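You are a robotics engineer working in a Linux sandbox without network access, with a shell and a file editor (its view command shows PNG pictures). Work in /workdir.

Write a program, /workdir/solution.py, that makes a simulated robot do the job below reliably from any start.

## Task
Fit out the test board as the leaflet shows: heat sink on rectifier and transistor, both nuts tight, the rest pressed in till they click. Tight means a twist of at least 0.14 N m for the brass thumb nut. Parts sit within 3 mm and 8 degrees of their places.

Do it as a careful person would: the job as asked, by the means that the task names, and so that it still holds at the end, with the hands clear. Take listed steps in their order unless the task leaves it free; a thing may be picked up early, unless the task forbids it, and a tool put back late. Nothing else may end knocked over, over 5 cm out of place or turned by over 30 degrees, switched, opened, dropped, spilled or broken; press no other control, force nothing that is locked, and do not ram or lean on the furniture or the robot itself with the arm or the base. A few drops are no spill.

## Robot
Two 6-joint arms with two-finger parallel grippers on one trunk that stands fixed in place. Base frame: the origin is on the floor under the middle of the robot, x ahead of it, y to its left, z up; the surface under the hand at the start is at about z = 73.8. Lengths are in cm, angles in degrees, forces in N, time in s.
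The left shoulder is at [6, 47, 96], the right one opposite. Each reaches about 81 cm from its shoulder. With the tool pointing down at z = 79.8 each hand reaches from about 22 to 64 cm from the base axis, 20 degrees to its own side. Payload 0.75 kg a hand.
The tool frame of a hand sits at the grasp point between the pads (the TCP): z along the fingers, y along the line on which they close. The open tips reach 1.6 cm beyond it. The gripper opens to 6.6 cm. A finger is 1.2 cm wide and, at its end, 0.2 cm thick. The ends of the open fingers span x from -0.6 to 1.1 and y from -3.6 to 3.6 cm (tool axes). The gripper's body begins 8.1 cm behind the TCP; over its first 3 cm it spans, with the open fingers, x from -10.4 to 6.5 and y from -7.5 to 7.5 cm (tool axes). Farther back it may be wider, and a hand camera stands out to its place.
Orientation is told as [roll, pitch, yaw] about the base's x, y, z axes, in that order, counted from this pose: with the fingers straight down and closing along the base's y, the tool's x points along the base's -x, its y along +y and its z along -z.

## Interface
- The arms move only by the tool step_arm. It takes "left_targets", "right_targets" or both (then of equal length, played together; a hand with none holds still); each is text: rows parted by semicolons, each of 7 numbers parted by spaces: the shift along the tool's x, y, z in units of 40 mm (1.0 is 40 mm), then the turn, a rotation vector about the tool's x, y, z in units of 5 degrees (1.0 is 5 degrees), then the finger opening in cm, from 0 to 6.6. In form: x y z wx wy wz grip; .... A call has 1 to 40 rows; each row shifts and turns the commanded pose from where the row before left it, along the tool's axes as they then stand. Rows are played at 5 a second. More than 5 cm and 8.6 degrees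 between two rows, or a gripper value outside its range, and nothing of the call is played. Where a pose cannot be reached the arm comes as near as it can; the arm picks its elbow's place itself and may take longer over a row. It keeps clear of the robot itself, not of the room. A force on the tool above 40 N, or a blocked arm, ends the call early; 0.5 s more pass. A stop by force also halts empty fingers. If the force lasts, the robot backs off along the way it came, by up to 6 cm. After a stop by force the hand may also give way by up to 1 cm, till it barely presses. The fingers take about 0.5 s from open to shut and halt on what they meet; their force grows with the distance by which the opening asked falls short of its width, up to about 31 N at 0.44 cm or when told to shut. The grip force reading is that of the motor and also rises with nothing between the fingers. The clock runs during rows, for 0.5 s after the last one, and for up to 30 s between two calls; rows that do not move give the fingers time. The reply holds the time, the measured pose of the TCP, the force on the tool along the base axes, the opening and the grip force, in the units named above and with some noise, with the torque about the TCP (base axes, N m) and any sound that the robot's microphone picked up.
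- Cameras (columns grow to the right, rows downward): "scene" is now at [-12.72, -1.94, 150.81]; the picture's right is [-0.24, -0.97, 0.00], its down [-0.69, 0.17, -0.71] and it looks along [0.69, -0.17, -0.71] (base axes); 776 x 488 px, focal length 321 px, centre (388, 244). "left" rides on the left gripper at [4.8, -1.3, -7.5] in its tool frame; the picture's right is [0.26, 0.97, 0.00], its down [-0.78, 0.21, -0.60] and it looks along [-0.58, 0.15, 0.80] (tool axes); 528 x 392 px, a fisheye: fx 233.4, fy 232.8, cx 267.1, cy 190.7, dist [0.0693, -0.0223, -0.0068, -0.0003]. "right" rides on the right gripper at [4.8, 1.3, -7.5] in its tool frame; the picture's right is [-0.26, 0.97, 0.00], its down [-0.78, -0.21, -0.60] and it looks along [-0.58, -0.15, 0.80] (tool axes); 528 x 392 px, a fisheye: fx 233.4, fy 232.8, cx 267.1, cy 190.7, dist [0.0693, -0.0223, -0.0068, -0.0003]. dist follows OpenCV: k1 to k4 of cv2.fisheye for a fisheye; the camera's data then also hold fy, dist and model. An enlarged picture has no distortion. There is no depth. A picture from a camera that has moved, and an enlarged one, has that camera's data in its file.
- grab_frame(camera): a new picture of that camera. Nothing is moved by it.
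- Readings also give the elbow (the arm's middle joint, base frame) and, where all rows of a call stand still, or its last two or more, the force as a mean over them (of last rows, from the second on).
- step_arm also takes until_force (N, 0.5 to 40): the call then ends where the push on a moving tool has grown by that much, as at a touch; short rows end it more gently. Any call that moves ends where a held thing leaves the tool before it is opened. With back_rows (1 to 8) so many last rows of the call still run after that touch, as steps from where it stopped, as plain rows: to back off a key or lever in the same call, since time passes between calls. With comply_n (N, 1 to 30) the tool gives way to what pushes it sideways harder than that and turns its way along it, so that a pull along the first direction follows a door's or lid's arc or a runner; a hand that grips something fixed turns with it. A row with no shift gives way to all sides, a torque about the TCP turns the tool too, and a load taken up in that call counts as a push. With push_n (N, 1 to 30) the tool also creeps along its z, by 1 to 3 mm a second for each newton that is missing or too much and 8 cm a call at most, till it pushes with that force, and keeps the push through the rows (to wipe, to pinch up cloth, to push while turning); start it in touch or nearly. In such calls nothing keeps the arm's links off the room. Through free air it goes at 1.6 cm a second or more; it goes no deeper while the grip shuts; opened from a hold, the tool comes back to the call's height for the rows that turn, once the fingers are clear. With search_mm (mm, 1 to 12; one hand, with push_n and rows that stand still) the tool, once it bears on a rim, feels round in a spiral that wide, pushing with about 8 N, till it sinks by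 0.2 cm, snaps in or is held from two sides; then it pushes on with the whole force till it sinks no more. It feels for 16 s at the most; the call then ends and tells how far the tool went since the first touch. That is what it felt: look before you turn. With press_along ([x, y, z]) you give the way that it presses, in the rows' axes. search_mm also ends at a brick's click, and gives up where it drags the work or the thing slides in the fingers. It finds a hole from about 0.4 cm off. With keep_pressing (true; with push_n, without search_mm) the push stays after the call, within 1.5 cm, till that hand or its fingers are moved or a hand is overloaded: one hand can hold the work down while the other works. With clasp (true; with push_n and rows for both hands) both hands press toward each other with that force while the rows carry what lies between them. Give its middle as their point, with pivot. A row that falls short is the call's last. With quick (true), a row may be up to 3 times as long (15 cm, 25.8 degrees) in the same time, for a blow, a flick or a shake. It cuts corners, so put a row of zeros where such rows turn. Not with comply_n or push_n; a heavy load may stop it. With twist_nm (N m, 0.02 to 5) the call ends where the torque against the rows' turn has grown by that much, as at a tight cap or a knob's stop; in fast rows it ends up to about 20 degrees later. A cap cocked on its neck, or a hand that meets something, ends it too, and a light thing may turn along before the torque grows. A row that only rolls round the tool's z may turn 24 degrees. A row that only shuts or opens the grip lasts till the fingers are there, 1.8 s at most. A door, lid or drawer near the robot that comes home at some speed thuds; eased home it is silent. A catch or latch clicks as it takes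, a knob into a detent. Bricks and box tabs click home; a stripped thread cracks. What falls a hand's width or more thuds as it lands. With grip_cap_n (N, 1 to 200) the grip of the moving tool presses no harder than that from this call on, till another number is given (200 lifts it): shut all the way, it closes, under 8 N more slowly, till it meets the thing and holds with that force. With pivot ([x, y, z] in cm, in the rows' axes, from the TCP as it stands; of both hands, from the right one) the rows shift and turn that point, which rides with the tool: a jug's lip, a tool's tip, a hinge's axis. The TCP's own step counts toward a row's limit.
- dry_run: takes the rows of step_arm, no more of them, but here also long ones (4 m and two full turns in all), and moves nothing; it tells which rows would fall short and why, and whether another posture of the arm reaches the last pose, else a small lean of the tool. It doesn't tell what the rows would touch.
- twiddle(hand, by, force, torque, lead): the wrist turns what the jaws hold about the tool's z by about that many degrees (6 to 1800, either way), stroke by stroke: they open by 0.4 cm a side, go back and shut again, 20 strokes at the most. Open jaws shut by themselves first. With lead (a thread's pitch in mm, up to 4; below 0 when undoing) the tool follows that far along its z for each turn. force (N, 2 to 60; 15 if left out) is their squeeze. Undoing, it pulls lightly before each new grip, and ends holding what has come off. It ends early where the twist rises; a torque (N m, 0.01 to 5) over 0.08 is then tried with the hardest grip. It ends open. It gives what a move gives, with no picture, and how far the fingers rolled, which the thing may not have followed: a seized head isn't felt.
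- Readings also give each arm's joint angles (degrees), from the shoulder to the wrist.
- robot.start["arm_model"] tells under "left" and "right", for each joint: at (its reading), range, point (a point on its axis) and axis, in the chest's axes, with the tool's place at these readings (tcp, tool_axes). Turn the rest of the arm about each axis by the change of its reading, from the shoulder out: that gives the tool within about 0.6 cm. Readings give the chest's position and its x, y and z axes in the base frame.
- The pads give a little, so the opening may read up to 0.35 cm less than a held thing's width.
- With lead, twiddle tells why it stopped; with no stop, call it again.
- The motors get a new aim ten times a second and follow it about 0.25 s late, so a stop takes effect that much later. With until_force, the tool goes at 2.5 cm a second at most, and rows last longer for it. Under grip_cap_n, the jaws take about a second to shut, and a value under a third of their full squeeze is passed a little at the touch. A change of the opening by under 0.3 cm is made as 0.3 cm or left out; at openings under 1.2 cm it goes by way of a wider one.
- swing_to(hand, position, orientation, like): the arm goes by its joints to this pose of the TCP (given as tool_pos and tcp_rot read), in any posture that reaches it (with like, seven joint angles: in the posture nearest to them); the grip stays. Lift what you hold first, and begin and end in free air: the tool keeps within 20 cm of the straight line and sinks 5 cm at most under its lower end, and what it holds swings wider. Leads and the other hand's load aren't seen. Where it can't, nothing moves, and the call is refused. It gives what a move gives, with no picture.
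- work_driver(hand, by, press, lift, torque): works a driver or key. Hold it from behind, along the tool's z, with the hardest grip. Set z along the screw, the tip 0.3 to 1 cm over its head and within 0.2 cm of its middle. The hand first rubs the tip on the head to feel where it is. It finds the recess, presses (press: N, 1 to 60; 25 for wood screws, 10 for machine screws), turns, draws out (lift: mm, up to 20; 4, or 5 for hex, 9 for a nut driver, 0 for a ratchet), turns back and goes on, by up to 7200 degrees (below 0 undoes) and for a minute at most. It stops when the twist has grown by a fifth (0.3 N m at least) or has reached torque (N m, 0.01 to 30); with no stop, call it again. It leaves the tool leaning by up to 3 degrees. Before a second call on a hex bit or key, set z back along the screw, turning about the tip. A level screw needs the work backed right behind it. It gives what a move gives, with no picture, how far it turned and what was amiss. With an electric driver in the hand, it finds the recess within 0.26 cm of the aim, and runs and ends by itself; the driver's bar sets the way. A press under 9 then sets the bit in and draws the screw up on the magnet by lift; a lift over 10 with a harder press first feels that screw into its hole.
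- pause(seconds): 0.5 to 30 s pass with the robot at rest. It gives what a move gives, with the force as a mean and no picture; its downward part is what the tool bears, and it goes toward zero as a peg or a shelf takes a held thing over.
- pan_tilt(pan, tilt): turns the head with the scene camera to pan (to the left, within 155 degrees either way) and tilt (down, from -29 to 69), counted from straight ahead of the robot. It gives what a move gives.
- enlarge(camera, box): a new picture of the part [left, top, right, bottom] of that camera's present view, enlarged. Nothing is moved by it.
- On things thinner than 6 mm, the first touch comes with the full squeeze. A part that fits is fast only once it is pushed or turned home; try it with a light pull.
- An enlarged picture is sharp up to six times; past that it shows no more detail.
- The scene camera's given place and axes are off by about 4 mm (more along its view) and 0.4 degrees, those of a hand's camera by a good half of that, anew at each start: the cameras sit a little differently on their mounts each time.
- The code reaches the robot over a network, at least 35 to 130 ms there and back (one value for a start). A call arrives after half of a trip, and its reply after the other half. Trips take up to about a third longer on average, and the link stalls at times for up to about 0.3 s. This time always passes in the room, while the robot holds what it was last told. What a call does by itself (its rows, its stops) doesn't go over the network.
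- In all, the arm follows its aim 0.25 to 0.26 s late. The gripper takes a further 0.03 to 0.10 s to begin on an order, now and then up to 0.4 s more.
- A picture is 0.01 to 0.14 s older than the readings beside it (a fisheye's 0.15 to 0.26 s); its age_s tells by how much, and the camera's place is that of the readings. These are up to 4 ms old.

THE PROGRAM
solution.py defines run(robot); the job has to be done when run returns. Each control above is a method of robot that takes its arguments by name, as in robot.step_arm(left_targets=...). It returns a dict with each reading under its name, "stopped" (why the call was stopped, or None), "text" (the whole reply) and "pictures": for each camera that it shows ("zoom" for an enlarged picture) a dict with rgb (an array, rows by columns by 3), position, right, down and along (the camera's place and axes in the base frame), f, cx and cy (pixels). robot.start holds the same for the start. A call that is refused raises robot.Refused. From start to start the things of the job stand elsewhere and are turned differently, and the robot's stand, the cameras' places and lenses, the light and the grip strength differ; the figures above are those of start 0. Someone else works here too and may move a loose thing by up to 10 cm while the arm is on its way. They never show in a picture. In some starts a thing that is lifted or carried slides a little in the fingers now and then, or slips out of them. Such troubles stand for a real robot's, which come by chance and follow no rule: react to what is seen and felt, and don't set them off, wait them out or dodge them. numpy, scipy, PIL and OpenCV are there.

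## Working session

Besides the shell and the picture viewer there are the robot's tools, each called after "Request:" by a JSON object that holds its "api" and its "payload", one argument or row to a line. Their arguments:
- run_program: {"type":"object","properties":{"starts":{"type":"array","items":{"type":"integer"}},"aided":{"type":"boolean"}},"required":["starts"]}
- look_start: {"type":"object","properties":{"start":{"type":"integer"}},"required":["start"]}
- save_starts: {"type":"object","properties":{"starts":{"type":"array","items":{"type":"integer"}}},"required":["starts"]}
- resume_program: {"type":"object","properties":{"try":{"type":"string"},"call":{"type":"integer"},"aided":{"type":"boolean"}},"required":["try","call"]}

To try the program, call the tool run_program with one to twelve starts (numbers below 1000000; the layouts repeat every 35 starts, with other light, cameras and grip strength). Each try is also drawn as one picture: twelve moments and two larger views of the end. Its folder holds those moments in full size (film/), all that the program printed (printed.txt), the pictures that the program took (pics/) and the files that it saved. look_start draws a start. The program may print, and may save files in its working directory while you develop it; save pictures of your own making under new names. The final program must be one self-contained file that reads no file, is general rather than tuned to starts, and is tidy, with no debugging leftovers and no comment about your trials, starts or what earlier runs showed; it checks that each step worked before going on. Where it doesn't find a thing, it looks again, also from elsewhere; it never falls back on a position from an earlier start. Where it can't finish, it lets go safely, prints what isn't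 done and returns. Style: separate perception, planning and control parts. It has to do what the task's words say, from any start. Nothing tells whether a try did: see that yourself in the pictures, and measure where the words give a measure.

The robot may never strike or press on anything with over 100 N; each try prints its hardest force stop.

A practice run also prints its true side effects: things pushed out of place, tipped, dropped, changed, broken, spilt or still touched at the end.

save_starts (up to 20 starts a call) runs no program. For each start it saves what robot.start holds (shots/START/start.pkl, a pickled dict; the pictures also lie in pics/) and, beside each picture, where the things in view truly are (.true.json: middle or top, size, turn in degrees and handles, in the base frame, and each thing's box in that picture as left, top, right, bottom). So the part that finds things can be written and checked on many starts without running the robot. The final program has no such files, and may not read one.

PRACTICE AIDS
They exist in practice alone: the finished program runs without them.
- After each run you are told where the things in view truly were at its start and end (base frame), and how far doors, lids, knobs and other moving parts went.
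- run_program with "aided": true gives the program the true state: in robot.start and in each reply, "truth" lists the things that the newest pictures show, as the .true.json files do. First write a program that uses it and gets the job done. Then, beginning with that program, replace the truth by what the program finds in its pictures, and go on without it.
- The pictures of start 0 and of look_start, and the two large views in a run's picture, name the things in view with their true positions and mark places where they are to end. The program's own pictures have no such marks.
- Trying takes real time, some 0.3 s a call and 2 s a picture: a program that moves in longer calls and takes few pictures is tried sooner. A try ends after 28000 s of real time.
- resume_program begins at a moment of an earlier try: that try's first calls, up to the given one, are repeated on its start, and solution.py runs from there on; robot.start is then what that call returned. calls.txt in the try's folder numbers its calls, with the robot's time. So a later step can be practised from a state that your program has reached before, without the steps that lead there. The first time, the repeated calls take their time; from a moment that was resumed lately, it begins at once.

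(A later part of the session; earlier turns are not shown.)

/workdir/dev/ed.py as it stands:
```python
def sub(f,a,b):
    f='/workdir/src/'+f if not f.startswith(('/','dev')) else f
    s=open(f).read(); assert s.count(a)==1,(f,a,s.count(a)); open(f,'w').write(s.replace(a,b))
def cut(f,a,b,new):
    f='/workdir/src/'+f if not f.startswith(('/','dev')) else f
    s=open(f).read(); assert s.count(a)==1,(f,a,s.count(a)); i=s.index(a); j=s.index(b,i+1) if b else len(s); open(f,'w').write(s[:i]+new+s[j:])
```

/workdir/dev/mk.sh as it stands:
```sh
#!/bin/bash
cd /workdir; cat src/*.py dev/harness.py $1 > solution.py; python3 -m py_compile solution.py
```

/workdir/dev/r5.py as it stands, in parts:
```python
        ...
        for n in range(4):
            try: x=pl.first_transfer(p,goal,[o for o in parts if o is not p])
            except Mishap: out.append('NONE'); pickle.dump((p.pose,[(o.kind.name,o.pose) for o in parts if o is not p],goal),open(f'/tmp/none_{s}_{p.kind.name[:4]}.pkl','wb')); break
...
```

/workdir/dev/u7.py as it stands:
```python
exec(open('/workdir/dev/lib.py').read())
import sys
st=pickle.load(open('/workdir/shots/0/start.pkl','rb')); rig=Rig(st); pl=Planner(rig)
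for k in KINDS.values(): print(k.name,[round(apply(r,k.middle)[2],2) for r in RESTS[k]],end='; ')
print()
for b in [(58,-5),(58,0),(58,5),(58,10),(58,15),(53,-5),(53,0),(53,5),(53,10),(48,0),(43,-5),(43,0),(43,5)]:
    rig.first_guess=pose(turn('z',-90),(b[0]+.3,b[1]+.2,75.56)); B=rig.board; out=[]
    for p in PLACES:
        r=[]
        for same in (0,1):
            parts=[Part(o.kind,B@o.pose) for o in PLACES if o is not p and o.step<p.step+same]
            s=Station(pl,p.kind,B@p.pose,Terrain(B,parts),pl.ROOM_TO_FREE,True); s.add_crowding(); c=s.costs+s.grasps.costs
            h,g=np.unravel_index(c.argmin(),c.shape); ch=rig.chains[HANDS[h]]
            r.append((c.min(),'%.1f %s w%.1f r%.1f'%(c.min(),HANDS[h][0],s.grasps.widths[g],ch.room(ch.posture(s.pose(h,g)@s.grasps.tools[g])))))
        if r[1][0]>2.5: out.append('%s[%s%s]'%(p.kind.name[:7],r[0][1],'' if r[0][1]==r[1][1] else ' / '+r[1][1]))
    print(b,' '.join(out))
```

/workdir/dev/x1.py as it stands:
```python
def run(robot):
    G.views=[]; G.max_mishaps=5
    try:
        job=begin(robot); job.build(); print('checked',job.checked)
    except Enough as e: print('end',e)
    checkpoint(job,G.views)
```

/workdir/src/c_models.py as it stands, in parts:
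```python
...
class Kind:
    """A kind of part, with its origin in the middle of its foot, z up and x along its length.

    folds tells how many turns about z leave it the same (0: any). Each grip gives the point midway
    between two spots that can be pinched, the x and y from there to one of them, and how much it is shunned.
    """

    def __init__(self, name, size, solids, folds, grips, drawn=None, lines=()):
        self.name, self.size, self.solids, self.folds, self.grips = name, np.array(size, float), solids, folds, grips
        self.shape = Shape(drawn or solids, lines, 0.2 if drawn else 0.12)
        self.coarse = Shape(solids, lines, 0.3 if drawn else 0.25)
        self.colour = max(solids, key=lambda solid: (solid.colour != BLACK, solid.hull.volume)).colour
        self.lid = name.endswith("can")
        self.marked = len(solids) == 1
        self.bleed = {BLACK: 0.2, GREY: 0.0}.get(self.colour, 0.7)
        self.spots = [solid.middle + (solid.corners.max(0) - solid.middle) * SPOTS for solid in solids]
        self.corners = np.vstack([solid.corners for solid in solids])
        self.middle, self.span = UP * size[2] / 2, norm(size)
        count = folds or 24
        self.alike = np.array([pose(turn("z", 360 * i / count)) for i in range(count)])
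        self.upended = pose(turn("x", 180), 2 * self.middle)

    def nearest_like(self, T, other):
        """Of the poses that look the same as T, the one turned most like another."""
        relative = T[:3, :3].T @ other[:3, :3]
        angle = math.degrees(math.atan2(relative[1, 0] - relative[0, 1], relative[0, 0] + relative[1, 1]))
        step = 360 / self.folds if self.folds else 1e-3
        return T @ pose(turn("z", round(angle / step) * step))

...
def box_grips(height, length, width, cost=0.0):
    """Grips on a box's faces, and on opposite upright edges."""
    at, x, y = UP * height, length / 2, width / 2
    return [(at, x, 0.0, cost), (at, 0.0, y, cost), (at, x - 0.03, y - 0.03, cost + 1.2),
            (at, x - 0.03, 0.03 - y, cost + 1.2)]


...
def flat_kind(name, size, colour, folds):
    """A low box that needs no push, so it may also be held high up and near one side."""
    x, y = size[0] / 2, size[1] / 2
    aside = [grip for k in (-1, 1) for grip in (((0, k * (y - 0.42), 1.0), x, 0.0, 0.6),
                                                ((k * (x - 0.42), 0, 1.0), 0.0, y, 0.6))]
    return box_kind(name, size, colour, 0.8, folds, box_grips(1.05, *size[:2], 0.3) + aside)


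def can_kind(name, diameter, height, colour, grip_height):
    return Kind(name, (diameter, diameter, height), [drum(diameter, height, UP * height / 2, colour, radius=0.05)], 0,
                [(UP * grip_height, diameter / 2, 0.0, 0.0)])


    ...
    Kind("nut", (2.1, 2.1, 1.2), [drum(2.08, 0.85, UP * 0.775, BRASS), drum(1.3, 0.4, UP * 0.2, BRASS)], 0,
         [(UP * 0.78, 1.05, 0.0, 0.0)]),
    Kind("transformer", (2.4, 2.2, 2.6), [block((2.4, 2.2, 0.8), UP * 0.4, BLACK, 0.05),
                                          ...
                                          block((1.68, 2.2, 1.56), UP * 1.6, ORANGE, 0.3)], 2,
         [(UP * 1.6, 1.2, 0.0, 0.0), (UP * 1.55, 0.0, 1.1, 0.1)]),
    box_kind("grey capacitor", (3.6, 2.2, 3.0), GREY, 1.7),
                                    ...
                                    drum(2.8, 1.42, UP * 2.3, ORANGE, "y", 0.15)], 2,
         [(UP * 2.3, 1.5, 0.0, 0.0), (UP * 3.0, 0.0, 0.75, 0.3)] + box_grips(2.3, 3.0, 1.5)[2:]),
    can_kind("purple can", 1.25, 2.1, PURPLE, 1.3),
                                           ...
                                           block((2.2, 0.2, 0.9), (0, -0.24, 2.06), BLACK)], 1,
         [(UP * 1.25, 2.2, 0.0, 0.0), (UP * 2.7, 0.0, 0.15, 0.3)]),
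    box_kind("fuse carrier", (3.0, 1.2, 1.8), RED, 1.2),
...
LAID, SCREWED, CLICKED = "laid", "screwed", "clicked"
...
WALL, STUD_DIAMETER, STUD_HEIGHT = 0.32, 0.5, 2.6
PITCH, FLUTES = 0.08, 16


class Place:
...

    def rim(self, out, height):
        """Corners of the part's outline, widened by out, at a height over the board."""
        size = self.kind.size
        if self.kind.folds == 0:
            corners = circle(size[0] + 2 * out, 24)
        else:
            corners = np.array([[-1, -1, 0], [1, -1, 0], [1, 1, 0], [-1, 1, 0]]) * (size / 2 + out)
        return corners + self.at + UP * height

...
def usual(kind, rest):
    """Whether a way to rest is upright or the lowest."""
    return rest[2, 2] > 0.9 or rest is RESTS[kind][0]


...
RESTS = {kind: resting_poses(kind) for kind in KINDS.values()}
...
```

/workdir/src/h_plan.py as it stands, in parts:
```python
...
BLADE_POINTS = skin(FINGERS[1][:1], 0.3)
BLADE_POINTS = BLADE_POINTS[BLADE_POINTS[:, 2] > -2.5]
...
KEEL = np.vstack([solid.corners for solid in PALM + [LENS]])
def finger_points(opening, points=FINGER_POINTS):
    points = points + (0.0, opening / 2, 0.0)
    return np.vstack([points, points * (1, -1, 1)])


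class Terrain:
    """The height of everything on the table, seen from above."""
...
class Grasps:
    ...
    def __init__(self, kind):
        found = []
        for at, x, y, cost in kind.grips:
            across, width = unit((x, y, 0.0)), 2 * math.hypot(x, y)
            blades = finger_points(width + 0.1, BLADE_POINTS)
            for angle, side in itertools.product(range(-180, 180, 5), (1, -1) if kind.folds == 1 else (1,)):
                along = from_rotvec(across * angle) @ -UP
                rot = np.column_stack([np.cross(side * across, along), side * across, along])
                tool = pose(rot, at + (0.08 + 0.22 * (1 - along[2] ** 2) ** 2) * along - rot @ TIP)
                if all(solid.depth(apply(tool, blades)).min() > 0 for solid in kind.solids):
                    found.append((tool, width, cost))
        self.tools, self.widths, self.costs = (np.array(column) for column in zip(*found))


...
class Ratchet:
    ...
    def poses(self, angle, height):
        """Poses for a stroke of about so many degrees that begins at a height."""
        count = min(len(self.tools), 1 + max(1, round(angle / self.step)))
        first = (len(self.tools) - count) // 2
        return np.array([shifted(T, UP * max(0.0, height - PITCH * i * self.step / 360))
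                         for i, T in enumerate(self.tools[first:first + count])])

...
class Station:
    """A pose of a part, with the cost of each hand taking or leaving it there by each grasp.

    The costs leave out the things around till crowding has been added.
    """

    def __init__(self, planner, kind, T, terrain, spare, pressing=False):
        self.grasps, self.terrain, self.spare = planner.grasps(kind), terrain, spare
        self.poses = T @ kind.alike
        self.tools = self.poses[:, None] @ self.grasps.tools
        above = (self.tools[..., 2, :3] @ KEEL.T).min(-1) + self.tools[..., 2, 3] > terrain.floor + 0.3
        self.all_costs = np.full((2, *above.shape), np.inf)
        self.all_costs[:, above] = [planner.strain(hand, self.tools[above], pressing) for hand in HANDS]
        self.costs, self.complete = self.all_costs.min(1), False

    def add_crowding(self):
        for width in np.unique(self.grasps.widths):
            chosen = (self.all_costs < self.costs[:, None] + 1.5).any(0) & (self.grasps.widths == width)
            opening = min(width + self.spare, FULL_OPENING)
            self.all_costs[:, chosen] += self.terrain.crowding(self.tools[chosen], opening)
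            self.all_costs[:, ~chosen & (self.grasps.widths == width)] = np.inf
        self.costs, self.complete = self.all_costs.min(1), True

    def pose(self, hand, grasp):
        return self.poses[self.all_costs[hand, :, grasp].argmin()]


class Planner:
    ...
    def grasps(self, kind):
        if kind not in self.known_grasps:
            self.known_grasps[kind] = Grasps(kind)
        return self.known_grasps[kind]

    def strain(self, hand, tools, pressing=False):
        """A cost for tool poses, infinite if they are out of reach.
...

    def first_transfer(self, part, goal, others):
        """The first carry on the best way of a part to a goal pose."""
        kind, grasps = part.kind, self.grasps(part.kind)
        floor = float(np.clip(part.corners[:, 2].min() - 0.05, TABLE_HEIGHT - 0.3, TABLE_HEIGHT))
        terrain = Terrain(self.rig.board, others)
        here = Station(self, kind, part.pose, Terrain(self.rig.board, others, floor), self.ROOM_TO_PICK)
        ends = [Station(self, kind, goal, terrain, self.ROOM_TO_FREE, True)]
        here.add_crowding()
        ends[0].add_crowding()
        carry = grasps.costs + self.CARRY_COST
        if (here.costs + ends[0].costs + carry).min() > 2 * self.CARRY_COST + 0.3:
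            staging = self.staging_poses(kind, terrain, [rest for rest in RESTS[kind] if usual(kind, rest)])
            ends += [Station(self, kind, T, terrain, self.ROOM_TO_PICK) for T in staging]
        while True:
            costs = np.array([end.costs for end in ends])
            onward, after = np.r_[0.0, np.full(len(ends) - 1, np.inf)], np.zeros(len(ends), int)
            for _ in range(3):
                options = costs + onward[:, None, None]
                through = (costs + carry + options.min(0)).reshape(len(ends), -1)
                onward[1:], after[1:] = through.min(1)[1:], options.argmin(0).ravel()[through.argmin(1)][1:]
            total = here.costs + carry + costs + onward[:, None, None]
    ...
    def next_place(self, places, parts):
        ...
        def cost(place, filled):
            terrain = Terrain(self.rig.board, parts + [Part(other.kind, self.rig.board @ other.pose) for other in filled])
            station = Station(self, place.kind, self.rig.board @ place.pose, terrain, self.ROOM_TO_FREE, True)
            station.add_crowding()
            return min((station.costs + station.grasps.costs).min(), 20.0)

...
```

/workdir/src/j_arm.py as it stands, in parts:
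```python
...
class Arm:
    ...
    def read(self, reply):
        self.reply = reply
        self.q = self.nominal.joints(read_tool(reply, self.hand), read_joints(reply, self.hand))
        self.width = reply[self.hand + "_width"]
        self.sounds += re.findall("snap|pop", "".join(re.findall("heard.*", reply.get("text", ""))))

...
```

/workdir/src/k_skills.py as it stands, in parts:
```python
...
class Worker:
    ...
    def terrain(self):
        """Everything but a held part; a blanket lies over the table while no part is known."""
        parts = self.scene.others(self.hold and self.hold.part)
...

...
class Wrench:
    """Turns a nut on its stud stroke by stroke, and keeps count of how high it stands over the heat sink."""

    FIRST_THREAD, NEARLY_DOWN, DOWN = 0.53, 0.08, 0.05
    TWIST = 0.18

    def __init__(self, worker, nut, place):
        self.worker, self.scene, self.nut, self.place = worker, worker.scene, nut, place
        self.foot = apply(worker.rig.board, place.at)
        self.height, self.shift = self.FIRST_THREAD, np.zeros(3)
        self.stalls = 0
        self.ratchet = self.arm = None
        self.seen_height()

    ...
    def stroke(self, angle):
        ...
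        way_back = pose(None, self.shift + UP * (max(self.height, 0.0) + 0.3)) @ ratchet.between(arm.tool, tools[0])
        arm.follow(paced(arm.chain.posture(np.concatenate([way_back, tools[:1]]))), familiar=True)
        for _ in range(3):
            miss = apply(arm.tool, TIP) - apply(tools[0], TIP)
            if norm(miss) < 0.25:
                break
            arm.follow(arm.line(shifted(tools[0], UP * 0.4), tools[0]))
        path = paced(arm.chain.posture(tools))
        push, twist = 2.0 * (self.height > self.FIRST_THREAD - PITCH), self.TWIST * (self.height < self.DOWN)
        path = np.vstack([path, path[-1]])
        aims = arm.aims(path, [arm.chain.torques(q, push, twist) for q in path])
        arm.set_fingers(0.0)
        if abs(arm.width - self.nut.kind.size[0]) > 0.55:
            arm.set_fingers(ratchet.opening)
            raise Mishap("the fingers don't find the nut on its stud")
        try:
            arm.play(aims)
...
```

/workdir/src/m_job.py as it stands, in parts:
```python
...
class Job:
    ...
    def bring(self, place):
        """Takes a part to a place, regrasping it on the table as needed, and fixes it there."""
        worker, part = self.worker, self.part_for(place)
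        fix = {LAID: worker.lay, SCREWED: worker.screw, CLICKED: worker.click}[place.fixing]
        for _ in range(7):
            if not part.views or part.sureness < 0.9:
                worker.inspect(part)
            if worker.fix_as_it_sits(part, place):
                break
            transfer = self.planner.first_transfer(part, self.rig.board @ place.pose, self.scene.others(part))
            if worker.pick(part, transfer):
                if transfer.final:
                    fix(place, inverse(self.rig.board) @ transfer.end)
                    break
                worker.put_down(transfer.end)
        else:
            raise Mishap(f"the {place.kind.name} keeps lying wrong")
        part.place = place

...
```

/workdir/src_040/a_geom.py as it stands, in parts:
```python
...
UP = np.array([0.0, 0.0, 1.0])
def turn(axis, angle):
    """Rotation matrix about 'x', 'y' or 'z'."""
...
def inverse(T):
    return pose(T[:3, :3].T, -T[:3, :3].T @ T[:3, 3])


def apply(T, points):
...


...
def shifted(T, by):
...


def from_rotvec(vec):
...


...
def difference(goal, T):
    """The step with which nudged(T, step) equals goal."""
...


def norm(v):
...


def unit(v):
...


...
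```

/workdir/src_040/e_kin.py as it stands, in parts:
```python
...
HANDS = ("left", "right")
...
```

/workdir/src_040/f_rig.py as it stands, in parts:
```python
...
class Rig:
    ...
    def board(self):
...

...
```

```bash
cd /workdir; cat > /tmp/p1.py <<'EOF'
exec(open('/workdir/dev/ed.py').read())
f='c_models.py'
sub(f,'''    folds tells how many turns about z leave it the same (0: any). Each grip gives the point midway
    between two spots that can be pinched, the x and y from there to one of them, and how much it is shunned.
''','''    folds tells how many turns about z leave it the same (0: any). Each grip gives the point midway
    between two spots that can be pinched, the way from there to one of them, and how much it is shunned.
''')
sub(f,'''        self.name, self.size, self.solids, self.folds, self.grips = name, np.array(size, float), solids, folds, grips
''','''        self.name, self.size, self.solids, self.folds = name, np.array(size, float), solids, folds
''')
sub(f,'''        count = folds or 24
''','''        self.grips = grips + [(self.middle, self.middle, 0.8)]
        count = folds or 24
''')
sub(f,'''    return [(at, x, 0.0, cost), (at, 0.0, y, cost), (at, x - 0.03, y - 0.03, cost + 1.2),
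            (at, x - 0.03, 0.03 - y, cost + 1.2)]
''','''    return [(at, (x, 0, 0), cost), (at, (0, y, 0), cost), (at, (x - 0.03, y - 0.03, 0), cost + 1.2),
            (at, (x - 0.03, 0.03 - y, 0), cost + 1.2)]
''')
sub(f,'''    aside = [grip for k in (-1, 1) for grip in (((0, k * (y - 0.42), 1.0), x, 0.0, 0.6),
                                                ((k * (x - 0.42), 0, 1.0), 0.0, y, 0.6))]
''','''    aside = [grip for k in (-1, 1) for inset, cost in ((0.55, 0.5), (0.3, 1.0))
             for grip in (((0, k * (y - inset), 1.0), (x, 0, 0), cost), ((k * (x - inset), 0, 1.0), (0, y, 0), cost))]
''')
sub(f,"[(UP * grip_height, diameter / 2, 0.0, 0.0)])","[(UP * grip_height, (diameter / 2, 0, 0), 0.0)])")
sub(f,"[(UP * 0.78, 1.05, 0.0, 0.0)]),","[(UP * 0.78, (1.05, 0, 0), 0.0), (UP * 0.98, (1.05, 0, 0), 0.6)]),")
sub(f,"[(UP * 1.6, 1.2, 0.0, 0.0), (UP * 1.55, 0.0, 1.1, 0.1)]),","[(UP * 1.6, (1.2, 0, 0), 0.0), (UP * 1.55, (0, 1.1, 0), 0.1)]),")
sub(f,"[(UP * 2.3, 1.5, 0.0, 0.0), (UP * 3.0, 0.0, 0.75, 0.3)] + box_grips","[(UP * 2.3, (1.5, 0, 0), 0.0), (UP * 3.0, (0, 0.75, 0), 0.3)] + box_grips")
sub(f,"[(UP * 1.25, 2.2, 0.0, 0.0), (UP * 2.7, 0.0, 0.15, 0.3)]),","[(UP * 1.25, (2.2, 0, 0), 0.0), (UP * 2.7, (0, 0.15, 0), 0.3)]),")
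sub(f,'''    """Whether a way to rest is upright or the lowest."""
    return rest[2, 2] > 0.9 or rest is RESTS[kind][0]
''','''    """Whether a way to rest is upright or about the lowest."""
    return rest[2, 2] > 0.9 or rest[2, 2] > -0.9 and apply(rest - RESTS[kind][0], kind.middle)[2] < 0.06
''')
sub(f,'''PITCH, FLUTES = 0.08, 16
''','''PITCH, FLUTES, FIRST_THREAD = 0.08, 16, 0.53
''')
sub(f,'''    def rim(self, out, height):''','''    def ways_to_leave(self):
        """The poses in which the part may be let go there, each with how much it is shunned."""
        if self.fixing == LAID and self.wall_height:
            return [(self.pose @ pose(turn("z", yaw)), (yaw / 3) ** 2) for yaw in np.arange(-6.0, 7.0, 1.5)]
        return [(shifted(self.pose, UP * FIRST_THREAD * (self.fixing == SCREWED)), 0.0)]

    def rim(self, out, height):''')
f='h_plan.py'
cut(f,"        for at, x, y, cost in kind.grips:","                rot = np.column_stack",'''        for at, half, cost in kind.grips:
            across, width, endwise = unit(np.array(half, float)), 2 * norm(half), half[2] > 0
            blades = finger_points(width + 0.1, BLADE_POINTS)
            angles = range(0, 360 // len(kind.alike) if endwise else 360, 5)
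            for angle, side in itertools.product(angles, (1, -1) if kind.folds == 1 or endwise else (1,)):
                along = from_rotvec(across * angle) @ ((1.0, 0.0, 0.0) if endwise else -UP)
''')
cut(f,'''    """A pose of a part, with the cost''','''    def add_crowding''','''    """Where a part may be, as poses with their prices, and the cost of each hand taking or leaving it by each grasp.

    The costs leave out the things around till crowding has been added.
    """

    def __init__(self, planner, kind, ways, terrain, spare, pressing=False):
        self.grasps, self.terrain, self.spare = planner.grasps(kind), terrain, spare
        self.poses = np.concatenate([T @ kind.alike for T, _ in ways])
        self.tools = self.poses[:, None] @ self.grasps.tools
        above = (self.tools[..., 2, :3] @ KEEL.T).min(-1) + self.tools[..., 2, 3] > terrain.floor + 0.3
        self.all_costs = np.full((2, *above.shape), np.inf)
        self.all_costs[:, above] = [planner.strain(hand, self.tools[above], pressing) for hand in HANDS]
        self.all_costs += np.repeat([price for _, price in ways], len(kind.alike))[:, None]
        self.costs, self.complete = self.all_costs.min(1), False

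''')
sub(f,"chosen = (self.all_costs < self.costs[:, None] + 1.5).any(0)","chosen = (self.all_costs < self.costs[:, None] + 4.5).any(0)")
sub(f,'''    def first_transfer(self, part, goal, others):
        """The first carry on the best way of a part to a goal pose."""
''','''    def final_station(self, place, terrain):
        ways = [(self.rig.board @ T, price) for T, price in place.ways_to_leave()]
        station = Station(self, place.kind, ways, terrain, self.ROOM_TO_FREE, True)
        station.add_crowding()
        return station

    def first_transfer(self, part, place, others):
        """The first carry on the best way of a part to a place."""
''')
sub(f,'''        here = Station(self, kind, part.pose, Terrain(self.rig.board, others, floor), self.ROOM_TO_PICK)
        ends = [Station(self, kind, goal, terrain, self.ROOM_TO_FREE, True)]
        here.add_crowding()
        ends[0].add_crowding()
''','''        here = Station(self, kind, [(part.pose, 0.0)], Terrain(self.rig.board, others, floor), self.ROOM_TO_PICK)
        here.add_crowding()
        ends = [self.final_station(place, terrain)]
''')
sub(f,"Station(self, kind, T, terrain, self.ROOM_TO_PICK) for T in staging","Station(self, kind, [(T, 0.0)], terrain, self.ROOM_TO_PICK) for T in staging")
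sub(f,'''            station = Station(self, place.kind, self.rig.board @ place.pose, terrain, self.ROOM_TO_FREE, True)
            station.add_crowding()
''','''            station = self.final_station(place, terrain)
''')
f='k_skills.py'
sub(f,"    FIRST_THREAD, NEARLY_DOWN, DOWN = 0.53, 0.08, 0.05\n","    NEARLY_DOWN, DOWN = 0.08, 0.05\n")
sub(f,"self.height, self.shift = self.FIRST_THREAD,","self.height, self.shift = FIRST_THREAD,")
sub(f,"self.height > self.FIRST_THREAD - PITCH","self.height > FIRST_THREAD - PITCH")
f='m_job.py'
sub(f,"first_transfer(part, self.rig.board @ place.pose, self","first_transfer(part, place, self")
sub(f,"fix(place, inverse(self.rig.board) @ transfer.end)","fix(place, pose(self.rig.board[:3, :3].T @ transfer.end[:3, :3], place.at))")
sub('dev/r5.py',"pl.first_transfer(p,goal,","pl.first_transfer(p,place,")
sub('dev/u7.py',"s=Station(pl,p.kind,B@p.pose,Terrain(B,parts),pl.ROOM_TO_FREE,True); s.add_crowding();","s=pl.final_station(p,Terrain(B,parts));")
sub('dev/u7.py',"'%.1f %s w%.1f r%.1f'%(c.min(),","'y%.1f %.1f %s w%.1f r%.1f'%(difference(p.kind.nearest_like(s.pose(h,g),B@p.pose),B@p.pose)[5],c.min(),")
EOF
python3 /tmp/p1.py; grep -n "def apply" -A6 src/a_geom.py | head -30; grep -n "grips" src/*.py | grep -v c_models; export OMP_NUM_THREADS=1; time python3 dev/u7.py
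```

```text
44:def apply(T, points):
45-    return np.asarray(points, float) @ T[:3, :3].T + T[:3, 3]
46-
47-
48:def apply_each(poses, points):
49-    """The same points under each of many poses."""
50-    return points @ poses[..., :3, :3].swapaxes(-1, -2) + poses[..., None, :3, 3]
51-
52-
53-def shifted(T, by):
54-    return pose(T[:3, :3], T[:3, 3] + by)
src/h_plan.py:76:        for at, half, cost in kind.grips:
src/h_plan.py:302:        pinch, step = foot + UP * (KINDS["nut"].grips[0][0][2] + abs(roll) / 120), 360 / FLUTES / 8
rectifier [np.float64(0.6), np.float64(0.6), np.float64(1.4)]; transistor [np.float64(0.6), np.float64(0.6), np.float64(1.2), np.float64(1.8)]; heat sink [np.float64(1.25), np.float64(1.25), np.float64(1.8), np.float64(6.7)]; nut [np.float64(0.6), np.float64(0.6), np.float64(1.03)]; transformer [np.float64(1.1), np.float64(1.22), np.float64(1.3), np.float64(1.3)]; grey capacitor [np.float64(1.1), np.float64(1.5), np.float64(1.5), np.float64(1.8)]; black capacitor [np.float64(0.8), np.float64(1.3), np.float64(1.3), np.float64(1.8)]; choke [np.float64(0.89), np.float64(1.45), np.float64(1.79), np.float64(1.9)]; purple can [np.float64(0.62), np.float64(1.05), np.float64(1.05)]; blue can [np.float64(0.8), np.float64(1.3), np.float64(1.3)]; relay [np.float64(0.85), np.float64(1.0), np.float64(1.0), np.float64(1.05)]; yellow capacitor [np.float64(0.65), np.float64(1.05), np.float64(1.05), np.float64(1.3)]; buzzer [np.float64(0.75), np.float64(0.75), np.float64(0.75)]; control card [np.float64(0.37), np.float64(0.41), np.float64(1.7), np.float64(1.7), np.float64(2.2), np.float64(2.2)]; fuse carrier [np.float64(0.6), np.float64(0.9), np.float64(0.9), np.float64(1.5)]; 
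(58, -5) rectifi[y-1.5 6.8 r w3.9 r-0.2 / y-4.5 7.6 l w3.9 r1.5] transis[y4.5 8.2 r w3.6 r-0.0] heat si[y0.0 2.7 r w6.1 r4.9]
(58, 0) rectifi[y-1.5 3.3 l w2.8 r1.3] transis[y0.0 3.9 l w4.2 r1.8 / y-1.5 9.6 l w4.2 r-1.1]
(58, 5) transis[y0.0 2.4 l w4.2 r8.5 / y0.0 2.8 l w4.2 r6.2] nut[y-0.0 2.5 l w2.1 r4.2] choke[y0.0 2.5 r w3.3 r5.8 / y0.0 2.6 r w3.3 r5.8]
(58, 10) choke[y0.0 2.8 l w3.3 r5.5 / y0.0 3.0 l w3.3 r5.5]
(58, 15) 
(53, -5) rectifi[y-0.0 2.5 r w3.9 r7.6 / y0.0 3.0 r w3.9 r5.2]
(53, 0) transis[y0.0 2.0 l w4.2 r9.0 / y0.0 2.5 l w4.2 r8.4]
(53, 5) 
(53, 10) 
(48, 0) 
(43, -5) 
(43, 0) 
(43, 5) 
real	1m1.474s
user	0m56.660s
sys	0m4.283s
```

```bash
cd /workdir; export OMP_NUM_THREADS=1; rm -f /tmp/none_*; (time python3 dev/r5.py 1 5 6 7 8 2 9 > /tmp/r5a.txt 2>&1) 2>&1 | grep real & python3 dev/r5.py 15 17 18 19 0 3 > /tmp/r5b.txt 2>&1; wait; cat /tmp/r5a.txt /tmp/r5b.txt | grep -E "^[0-9]|NONE|Error|cost ([6-9]|[1-9][0-9])\." | cut -c1-230
```

```text
real	2m25.143s
1 [53.30  0.20 75.56]
5 [43.30  0.20 75.56]
   control c 0.2+3.8s right stage cost 9.5 w 4.4 lean 48 50 room 13 9 | right stage cost 5.3 w 4.4 lean 40 55 room 11 26 | right final cost 1.5 w 4.4 lean 0 0 room 36 12
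6 [53.30  5.20 75.56]
   control c 0.2+1.8s right stage cost 7.1 w 4.4 lean 8 10 room 10 17 | right stage cost 5.1 w 4.4 lean 40 55 room 26 25 | left final cost 1.5 w 4.4 lean 5 5 room 14 15
7 [43.30 15.20 75.56]
8 [58.30 -4.80 75.56]
   rectifier 0.7+0.4s right final cost 8.8 w 3.9 lean 51 55 room 20 0
   transisto 0.0+0.3s right final cost 10.5 w 3.6 lean 55 55 room 21 0
   heat sink 0.0+0.8s right stage cost 6.2 w 5.0 lean 0 0 room 12 17 | right final cost 4.7 w 6.1 lean 50 50 room 12 5
   black cap 0.0+1.0s left stage cost 6.2 w 2.6 lean 15 15 room 9 12 | left final cost 3.7 w 3.6 lean 40 50 room 21 3
2 [58.30  0.20 75.56]
   transisto 0.7+0.2s left final cost 7.1 w 4.2 lean 50 50 room 22 2
   rectifier 0.0+1.0s right stage cost 7.8 w 2.8 lean 30 30 room 24 5 | left final cost 5.4 w 2.8 lean 50 50 room 17 1
9 [58.30  5.20 75.56]
   choke     0.4+1.5s right stage cost 7.0 w 3.0 lean 35 60 room 13 20 | right final cost 4.5 w 3.3 lean 45 45 room 13 4
15 [58.30  0.20 75.56]
   transisto 0.9+0.3s left final cost 6.4 w 4.2 lean 50 50 room 4 2
   rectifier 0.0+1.2s right stage cost 6.9 w 2.8 lean 0 0 room 15 15 | left final cost 5.4 w 2.8 lean 50 50 room 9 1
   control c 0.2+0.6s right stage cost 6.0 w 4.4 lean 42 55 room 8 22 | left final cost 2.2 w 4.4 lean 35 35 room 11 10
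17 [48.30 10.20 75.56]
   control c 0.3+3.0s right stage cost 7.3 w 4.4 lean 2 0 room 21 18 | right stage cost 5.1 w 4.4 lean 40 55 room 15 25 | left final cost 1.5 w 4.4 lean 0 0 room 20 27
18 [48.30 15.20 75.56]
19 [43.30 10.20 75.56]
   control c 0.2+2.6s right stage cost 7.1 w 4.4 lean 2 0 room 21 23 | right stage cost 5.1 w 4.4 lean 40 55 room 22 18 | left final cost 1.5 w 4.4 lean 0 0 room 17 32
0 [53.30  5.20 75.56]
3 [53.30 10.20 75.56]
```

```bash
cd /workdir; bash dev/mk.sh dev/x1.py
```

```text
(no output)
```

Request:
{"api": "run_program", "payload": {
  "starts": [8,1,5],
  "aided": true
}}

```text
start 8: the program ran to its end; ended at 1017 s after 402 calls; force stops 0; side effects: none; picture: runs/041_start8/film.png
truly, at the start (base frame, cm): bridge rectifier middle [57.7, -44.1, 74.3], turned 108.0 degrees; power transistor middle [39.1, 2.9, 74.4], turned 175.0 degrees; long heat sink middle [47.0, -7.7, 75.0], turned -91.0 degrees; choke coil middle [50.7, -20.7, 74.7], turned 126.0 degrees; black box capacitor middle [44.1, -34.8, 74.6], turned -10.0 degrees; black box capacitor middle [55.9, 9.6, 74.6], turned 116.0 degrees; grey box capacitor middle [43.4, -27.8, 74.9], turned 162.0 degrees; small transformer middle [43.4, -41.7, 75.1], turned 52.0 degrees; yellow box capacitor middle [55.9, 22.9, 74.4], turned 141.0 degrees; plug-in relay middle [43.6, -17.9, 74.8], turned 51.0 degrees; blue can capacitor middle [46.7, 3.0, 74.6], turned 60.0 degrees; blue can capacitor middle [49.5, -26.8, 74.6], turned -91.0 degrees; purple can capacitor middle [47.2, 14.0, 74.4], turned 85.0 degrees; fuse carrier middle [48.1, -39.6, 74.4], turned 92.0 degrees; control card middle [54.7, -32.2, 74.2], turned -26.0 degrees; round buzzer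 middle [55.9, -20.8, 74.5], turned -122.0 degrees
truly, at the end (base frame, cm): bridge rectifier middle [64.3, 0.6, 76.2], turned 90.0 degrees; power transistor middle [65.1, -3.0, 76.6], turned 96.0 degrees; long heat sink middle [47.0, -7.7, 75.0], turned -91.0 degrees; choke coil middle [50.7, -20.7, 74.7], turned 126.0 degrees; black box capacitor middle [44.1, -34.8, 74.6], turned -10.0 degrees; black box capacitor middle [55.9, 9.6, 74.6], turned 116.0 degrees; grey box capacitor middle [43.4, -27.8, 74.9], turned 162.0 degrees; small transformer middle [43.4, -41.7, 75.1], turned 52.0 degrees; yellow box capacitor middle [55.9, 22.9, 74.4], turned 141.0 degrees; plug-in relay middle [43.6, -17.9, 74.8], turned 51.0 degrees; blue can capacitor middle [46.7, 3.0, 74.6], turned 60.0 degrees; blue can capacitor middle [49.5, -26.8, 74.6], turned -91.0 degrees; purple can capacitor middle [47.2, 14.0, 74.4], turned 85.0 degrees; fuse carrier middle [48.1, -39.6, 74.4], turned 92.0 degrees; control card middle [54.7, -32.2, 74.2], turned -26.0 degrees; round buzzer middle [55.9, -20.8, 74.5], turned -122.0 degrees
Trouble: the transistor didn't go into its place
Trouble: the transistor didn't go into its place
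Trouble: the transistor didn't go into its place
Trouble: the transistor didn't go into its place
Trouble: the transistor didn't go into its place
Trouble: the transistor isn't seen in its place
end

start 1: the program ran to its end; ended at 2378 s after 920 calls; force stops 0; side effects: tb can is still touched; picture: runs/041_start1/film.png
truly, at the start (base frame, cm): bridge rectifier middle [44.0, -16.9, 74.4], turned 145.0 degrees; power transistor middle [33.4, 8.9, 74.4], turned -89.0 degrees; long heat sink middle [38.3, 3.1, 75.0], turned -91.0 degrees; choke coil middle [41.5, -9.3, 74.7], turned -67.0 degrees; black box capacitor middle [39.6, -28.9, 74.6], turned -67.0 degrees; black box capacitor middle [41.7, 23.7, 74.6], turned 173.0 degrees; grey box capacitor middle [43.3, -22.8, 74.9], turned -157.0 degrees; small transformer middle [47.5, -45.4, 74.8], turned 101.0 degrees; yellow box capacitor middle [50.4, 13.8, 74.4], turned 61.0 degrees; plug-in relay middle [53.8, -39.1, 74.7], turned -82.0 degrees; blue can capacitor middle [56.2, 17.7, 74.6], turned 75.0 degrees; blue can capacitor middle [54.9, -19.1, 74.6], turned -172.0 degrees; purple can capacitor middle [39.2, 14.2, 74.4], turned 157.0 degrees; fuse carrier middle [36.8, -21.7, 74.4], turned -7.0 degrees; control card middle [50.9, -34.3, 74.2], turned -2.0 degrees; round buzzer middle [48.5, -30.0, 74.5], turned 154.0 degrees
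truly, at the end (base frame, cm): bridge rectifier middle [59.3, 5.6, 76.2], turned -180.0 degrees; power transistor middle [59.3, 1.2, 76.2], turned -90.0 degrees; long heat sink middle [59.3, 3.1, 78.0], turned -90.0 degrees; choke coil middle [59.3, -7.8, 77.5], turned 90.0 degrees; black box capacitor middle [54.5, 2.6, 76.9], turned 90.0 degrees; black box capacitor middle [54.5, 7.8, 76.9], turned 90.0 degrees; grey box capacitor middle [54.5, -2.8, 77.1], turned 90.0 degrees; small transformer middle [54.5, -8.0, 76.9], turned 90.0 degrees; yellow box capacitor middle [50.4, 13.8, 74.4], turned 61.0 degrees; blue can capacitor middle [56.2, 17.7, 74.6], turned 75.0 degrees; blue can capacitor middle [50.2, -5.0, 77.7], turned 176.0 degrees; purple can capacitor middle [50.5, -8.2, 76.6], turned 117.0 degrees; fuse carrier middle [36.8, -21.7, 74.4], turned -7.0 degrees; brass thumb nut middle [59.3, -2.4, 77.8], turned -78.0 degrees; brass thumb nut middle [59.3, 8.8, 77.8], turned -122.0 degrees; brown scrap board middle [73.0, -34.0, 74.6], turned -115.0 degrees
Trouble: the left arm stopped: stopped in row 8 (left hand): the held thing left the tool; the commanded pose is now the measured one
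Trouble: the black capacitor isn't seen in its place
Trouble: the fingers closed to 4.2 cm on the black capacitor
Trouble: the fingers didn't get down around the black capacitor
Trouble: the fingers closed to 4.2 cm on the black capacitor
Trouble: the blue can doesn't come to rest where it should
end

start 5: the program ran to its end; ended at 2015 s after 874 calls; force stops 0; side effects: none; picture: runs/041_start5/film.png
truly, at the start (base frame, cm): bridge rectifier middle [24.1, -13.5, 74.4], turned -30.0 degrees; power transistor middle [36.0, 14.8, 74.4], turned -96.0 degrees; long heat sink middle [27.9, -2.0, 75.0], turned 48.0 degrees; choke coil middle [30.3, -31.6, 74.7], turned 165.0 degrees; black box capacitor middle [31.0, -23.7, 74.6], turned -122.0 degrees; black box capacitor middle [29.1, 24.7, 74.6], turned 100.0 degrees; grey box capacitor middle [24.6, -33.2, 74.9], turned 129.0 degrees; small transformer middle [33.4, -44.5, 74.8], turned -2.0 degrees; yellow box capacitor middle [41.1, 15.4, 74.4], turned 78.0 degrees; plug-in relay middle [43.6, -19.1, 74.8], turned -103.0 degrees; blue can capacitor middle [36.5, 25.0, 74.6], turned -171.0 degrees; blue can capacitor middle [46.0, -36.8, 74.4], turned 48.0 degrees; purple can capacitor middle [31.8, 17.6, 74.4], turned -34.0 degrees; fuse carrier middle [28.4, -43.8, 74.1], turned -121.0 degrees; control card middle [31.2, -11.3, 74.2], turned 32.0 degrees; round buzzer middle [36.0, -38.7, 74.4], turned -15.0 degrees
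truly, at the end (base frame, cm): bridge rectifier middle [49.3, 5.6, 76.2], turned 0.0 degrees; power transistor middle [49.3, 1.2, 76.1], turned -90.0 degrees; long heat sink middle [49.4, 3.3, 78.0], turned 90.0 degrees; choke coil middle [49.3, -7.8, 77.5], turned 90.0 degrees; black box capacitor middle [44.5, 2.6, 76.9], turned 90.0 degrees; black box capacitor middle [44.5, 7.8, 76.9], turned 90.0 degrees; grey box capacitor middle [44.5, -2.8, 77.1], turned 90.0 degrees; small transformer middle [44.5, -8.0, 76.9], turned -90.0 degrees; yellow box capacitor middle [40.5, 8.2, 76.6], turned 90.0 degrees; plug-in relay middle [40.5, 3.6, 76.6], turned 90.0 degrees; blue can capacitor middle [40.5, -0.8, 76.9], turned 149.0 degrees; blue can capacitor middle [40.5, -4.5, 76.9], turned 161.0 degrees; purple can capacitor middle [40.5, -8.2, 76.6], turned 161.0 degrees; fuse carrier middle [37.1, 7.8, 76.5], turned 90.0 degrees; control card middle [37.1, 1.2, 77.3], turned -90.0 degrees; round buzzer middle [37.1, -5.8, 76.3], turned 30.0 degrees
Trouble: the fingers didn't get down around the transformer
Trouble: the fingers didn't get down around the fuse carrier
Trouble: the fingers didn't get down around the fuse carrier
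checked True
```

```bash
cd /workdir; cat dev/lg.sh; bash dev/lg.sh 041_start8 0 130 200 | grep -v "  board" | head -90
```

```text
# run from to
awk -v a=$2 -v b=${3:-99999} '$1>=a && $1<=b' runs/$1/log.txt | grep -v "seen \|  board \|stroke\|CHECKP" | sed 's/  */ /g; s/\[ /[/g; s/0\.\([0-9][0-9]\)/.\1/g; s/ tilt 0//; s/ sd \[[^]]*\]//' | cut -c1-${4:-140}
39 survey: missing []
41 examine rectifier merit .68 sup .93 sure 1.0 [-.09 .07 -.03] back .00 
41 flat .92 tilt 4.5 False true [-6.60 -44.70 -1.86] yaw 108 tilt 6
41 plan rectifier right final cost 7.2 w 3.9 lean 55 55 room 21 1
43 examine rectifier merit .35 sup .92 sure 0.7 [-.00 .06 -.03] back .93 
43 flat .67 tilt 5.1 True true [-6.60 -44.70 -1.86] yaw 108 tilt 6
45 arrive [-.07 .06 .00] [.19 .18 .24]
46 width 8.0 3.86 3.87 7.5
47 width 200.0 3.82 3.87 31.5
49 in hand [-.07 .01 .02 .03 .34 .17] sup .94 len 9.1
51 in hand [-.07 .01 .02 .04 .33 .11] sup .94 len 9.1
52 on board rectifier [.02 .01 .00 .01 -.17 -.61] sup .95 len 10.7 true [.00 -.10 1.04] yaw 88
53 rim [-.32 .32] -> [.10 .19] z .03 true [-.30 .50 .44] yaw 89 tilt 1
54 peck [.00 .00] -> [.16 -.11] drop .07 [.07 -.54 .05] true [.10 -.10 .34] yaw 89 tilt 1
55 peck [-.04 .00] -> [-.03 -.04] drop .14 [-.19 -.51 -.05] true [.00 -.10 .24] yaw 89 tilt 1
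56 on [.00 .02] drop .26 true [.00 -.00 .14] yaw 89
57 sink 2.5 [.05 .02 .09 .01 -.15 .05] [] true [.00 -.00 .14] yaw 89
64 in place? rectifier 0 [.88 .69 .76 .80 .71] [-.02 -.01 -.00 .50 -.40 -.40] true [.00 -.00 .04] yaw 90
66 examine transistor merit .66 sup .89 sure 1.0 [-.04 -.07 .07] back .00 .52
66 flat .88 tilt 1.1 False true [-25.20 6.70 -1.76] yaw 175
66 plan transistor right final cost 9.2 w 3.6 lean 55 55 room 21 1
69 examine transistor merit .80 sup .99 sure 0.2 [-.07 .13 .04] back .90 
69 flat .98.3 False true [-25.20 6.70 -1.76] yaw 175 tilt 0
71 arrive [.09 .08 .09] [.11 .02 -.10]
72 width 8.0 3.54 3.6 8.3
73 width 200.0 3.47 3.6 32.8
76 in hand [.00 .01 .05 -.01 .23 -.03] sup .55 len 11.9
78 in hand [-.02 .02 .07 -.03 .48 .12] sup .89 len 8.5
79 on board transistor [.00 .06 .01 -.96 .05 -.04] sup .89 len 8.5 true [.00 -.20 1.24] yaw 94
80 rim [-.03 .45] -> [.01 .15] z -.17 true [-.30 .60 .44] yaw 94 tilt 2
81 peck [.00 .00] -> [-.01 -.01] drop .01 [.40 -.16 -.03] true [-.30 .00 .44] yaw 94 tilt 2
82 peck [.12 .00] -> [.20 .02] drop .01 [.48 -.42 .30] true [-.10 .00 .44] yaw 94 tilt 2
83 peck [-.16 .00] -> [-.17 -.03] drop .00 [.41 -.30 .09] true [-.40 -.10 .44] yaw 94 tilt 2
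84 peck [.00 .04] -> [.11 -.01] drop -.00 [.31 -.38 .17] true [-.20 .00 .44] yaw 94 tilt 2
85 peck [-.12 .08] -> [-.18 -.00] drop .00 [.25 -.21 -.03] true [-.50 .00 .44] yaw 94 tilt 2
86 peck [-.04 .12] -> [-.16 .10] drop -.02 [.27 -.38 .12] true [-.40 .10 .44] yaw 94 tilt 2
88 in hand [-.03 .01 .09 .05 6.50 -.21] sup .99 len 8.4
89 on board transistor [.00 -.01 .00 -.10 -.07 -.05] sup .99 len 8.4 true [-.30 -.30 1.04] yaw 94 tilt 2
90 rim [-.03 .45] -> [.11 -.12] z .10 true [-.20 .20 .54] yaw 94 tilt 9
91 peck [.00 .00] -> [.07 -.07] drop -.01 [.18 -.42 .01] true [-.20 -.10 .64] yaw 94 tilt 11
92 peck [-.08 .04] -> [-.00 -.04] drop -.01 [.49 -.19 -.27] true [-.20 -.10 .64] yaw 94 tilt 10
93 peck [-.16 .04] -> [-.28 .24] drop .01 [.24 -.50 .34] true [-.50 .10 .64] yaw 94 tilt 11
94 peck [-.12 .04] -> [-.05 -.07] drop -.04 [.49 -.50 .10] true [-.30 -.20 .64] yaw 94 tilt 11
95 peck [-.16 .04] -> [-.28 .13] drop -.01 [.20 -.34 .13] true [-.50 .10 .64] yaw 94 tilt 11
96 peck [.16 .04] -> [.04 .01] drop .06 [.35 -.22 .08] true [-.20 -.10 .54] yaw 94 tilt 10
98 in hand [.01 .00 .03 -.05 .47 .38] sup .99 len 8.5
99 on board transistor [.00 .07 -.01 .05 .12 -.08] sup .99 len 7.9 true [-.40 -.30 .84] yaw 94 tilt 10
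100 rim [-.04 .45] -> [.10 .04] z .07 true [-.20 .40 .64] yaw 95 tilt 11
101 peck [.00 .00] -> [.11 -.11] drop -.01 [.61 -.23 .03] true [-.20 -.20 .64] yaw 94 tilt 11
102 peck [-.04 .04] -> [-.00 -.02] drop .01 [.37 -.04 -.24] true [-.30 -.10 .64] yaw 94 tilt 11
103 peck [-.12 .04] -> [-.20 .10] drop -.03 [.44 -.24 .17] true [-.50 .10 .64] yaw 95 tilt 11
104 peck [.12 .08] -> [.12 .07] drop -.01 [.45 -.43 .26] true [-.20 .00 .64] yaw 95 tilt 11
105 peck [-.16 -.04] -> [-.17 -.08] drop -.06 [.26 -.42 .31] true [-.50 -.10 .64] yaw 95 tilt 12
106 peck [.24 .04] -> [.26 -.02] drop .03 [.43 -.33 .29] true [-.10 .00 .64] yaw 95 tilt 11
106 MISHAP the transistor didn't go into its place ['advance', 'bring', 'lay', 'set_in', 'feel_way_in']
108 in hand [-.00 .00 .04 -.02 .60 .15] sup .99 len 8.5
110 in hand [.02 .00 .03 -.01 .51 .07] sup .99 len 8.5
111 put down [.18 -.00 .06]
115 examine transistor merit .86 sup .99 sure 0.0 [-.10 .43 -.16] back .00 0.4
115 flat .99.6 False true [-8.40 -21.50 -1.16] yaw -165 tilt 90
118 in place? rectifier 0 [.99 .92 .67 .86 .76] [-.02 -.01 -.01 .78 -.31 -.39] true [.00 -.00 .04] yaw 90
124 survey: missing []
126 examine transistor merit .88 sup .98 sure 1.0 [-.03 -.06 -.04] back .00 .52
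126 flat .98.6 False true [-8.40 -21.50 -1.16] yaw -165 tilt 90
126 plan transistor right final cost 9.5 w 3.6 lean 35 55 room 6 1
128 examine transistor merit .85 sup .99 sure 0.0 [-.07 .00 .03] back .83 
128 flat .97 tilt 5.0 False true [-8.40 -21.50 -1.16] yaw -165 tilt 90
130 arrive [.05 .01 -.13] [-.14 -.08 -.23]
```

```bash
cd /workdir; grep -n "MISHAP\|CHECKP" runs/041_start1/log.txt | cut -c1-170; grep -n "MISHAP\|CHECKP" runs/041_start5/log.txt | cut -c1-170; ls -la --time-style=full-iso runs/041_start*/log.txt runs/041_start*/cp39.pkl
```

```text
20:44 CHECKPOINT clock 106 cpu 12 []
45:66 CHECKPOINT clock 162 cpu 15 ['trans']
80:105 CHECKPOINT clock 253 cpu 18 ['trans', 'recti']
92:117 MISHAP the left arm stopped: stopped in row 8 (left hand): the held thing left the tool; the commanded pose is now the measured one ['advance', 'bring', 'lay', 'se
93:117 CHECKPOINT clock 295 cpu 21 ['trans', 'recti']
146:156 CHECKPOINT clock 394 cpu 40 ['recti', 'heat ']
167:179 CHECKPOINT clock 448 cpu 42 ['nut', 'heat ']
198:216 CHECKPOINT clock 526 cpu 44 ['nut', 'heat ']
313:582 CHECKPOINT clock 1531 cpu 51 ['nut', 'heat ']
349:618 CHECKPOINT clock 1618 cpu 54 ['heat ', 'choke']
371:645 CHECKPOINT clock 1692 cpu 57 ['choke', 'trans']
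395:670 CHECKPOINT clock 1750 cpu 60 ['choke', 'trans']
441:721 MISHAP the black capacitor isn't seen in its place ['advance', 'bring', 'click', 'check_seat']
442:721 CHECKPOINT clock 1872 cpu 66 ['choke', 'trans']
477:743 MISHAP the fingers closed to 4.2 cm on the black capacitor ['advance', 'bring', 'pick']
478:743 CHECKPOINT clock 1940 cpu 80 ['choke', 'trans']
510:760 MISHAP the fingers didn't get down around the black capacitor ['advance', 'bring', 'pick']
511:760 CHECKPOINT clock 1983 cpu 92 ['choke', 'trans']
546:787 MISHAP the fingers closed to 4.2 cm on the black capacitor ['advance', 'bring', 'pick']
547:787 CHECKPOINT clock 2060 cpu 104 ['choke', 'trans']
615:860 CHECKPOINT clock 2245 cpu 123 ['trans', 'black']
635:880 CHECKPOINT clock 2286 cpu 125 ['black', 'black']
656:901 CHECKPOINT clock 2329 cpu 127 ['purpl', 'black']
673:920 MISHAP the blue can doesn't come to rest where it should ['advance', 'bring', 'click', 'set_in', 'feel_way_in', 'touch_rim']
674:920 CHECKPOINT clock 2378 cpu 129 ['purpl', 'black']
675:920 CHECKPOINT clock 2378 cpu 129 ['purpl', 'black']
20:46 CHECKPOINT clock 106 cpu 11 []
45:72 CHECKPOINT clock 172 cpu 17 ['recti']
72:96 CHECKPOINT clock 223 cpu 20 ['trans', 'recti']
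93:119 CHECKPOINT clock 276 cpu 23 ['recti', 'heat ']
114:142 CHECKPOINT clock 324 cpu 25 ['recti', 'heat ']
136:168 CHECKPOINT clock 389 cpu 26 ['recti', 'heat ']
237:466 CHECKPOINT clock 1096 cpu 33 ['recti', 'heat ']
258:487 CHECKPOINT clock 1140 cpu 35 ['recti', 'heat ']
267:494 MISHAP the fingers didn't get down around the transformer ['advance', 'bring', 'pick']
268:494 CHECKPOINT clock 1160 cpu 37 ['recti', 'heat ']
311:527 CHECKPOINT clock 1228 cpu 45 ['heat ', 'trans']
332:548 CHECKPOINT clock 1277 cpu 47 ['grey ', 'trans']
366:582 CHECKPOINT clock 1351 cpu 49 ['grey ', 'trans']
386:605 CHECKPOINT clock 1407 cpu 51 ['grey ', 'trans']
407:629 CHECKPOINT clock 1461 cpu 53 ['purpl', 'trans']
427:654 CHECKPOINT clock 1519 cpu 55 ['trans', 'blue ']
448:677 CHECKPOINT clock 1575 cpu 57 ['trans', 'blue ']
469:703 CHECKPOINT clock 1632 cpu 58 ['trans', 'blue ']
490:726 CHECKPOINT clock 1682 cpu 59 ['trans', 'blue ']
512:752 CHECKPOINT clock 1737 cpu 61 ['trans', 'blue ']
550:806 CHECKPOINT clock 1873 cpu 71 ['trans', 'blue ']
557:811 MISHAP the fingers didn't get down around the fuse carrier ['advance', 'bring', 'pick']
558:811 CHECKPOINT clock 1894 cpu 74 ['trans', 'blue ']
586:827 MISHAP the fingers didn't get down around the fuse carrier ['advance', 'bring', 'pick']
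587:827 CHECKPOINT clock 1920 cpu 78 ['trans', 'blue ']
638:871 CHECKPOINT clock 2006 cpu 83 ['blue ', 'fuse ']
659:874 CHECKPOINT clock 2015 cpu 83 ['blue ', 'fuse ']
660:874 CHECKPOINT clock 2015 cpu 83 ['blue ', 'fuse ']
-rw-r--r-- 1 agent agent   50411 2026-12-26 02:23:14.873631803 +0000 runs/041_start1/log.txt
-rw-r--r-- 1 agent agent   50100 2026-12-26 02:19:18.233621822 +0000 runs/041_start5/log.txt
-rw-r--r-- 1 agent agent 2404606 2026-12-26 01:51:09.201550582 +0000 runs/041_start8/cp39.pkl
-rw-r--r-- 1 agent agent   38490 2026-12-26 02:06:32.853589540 +0000 runs/041_start8/log.txt
```

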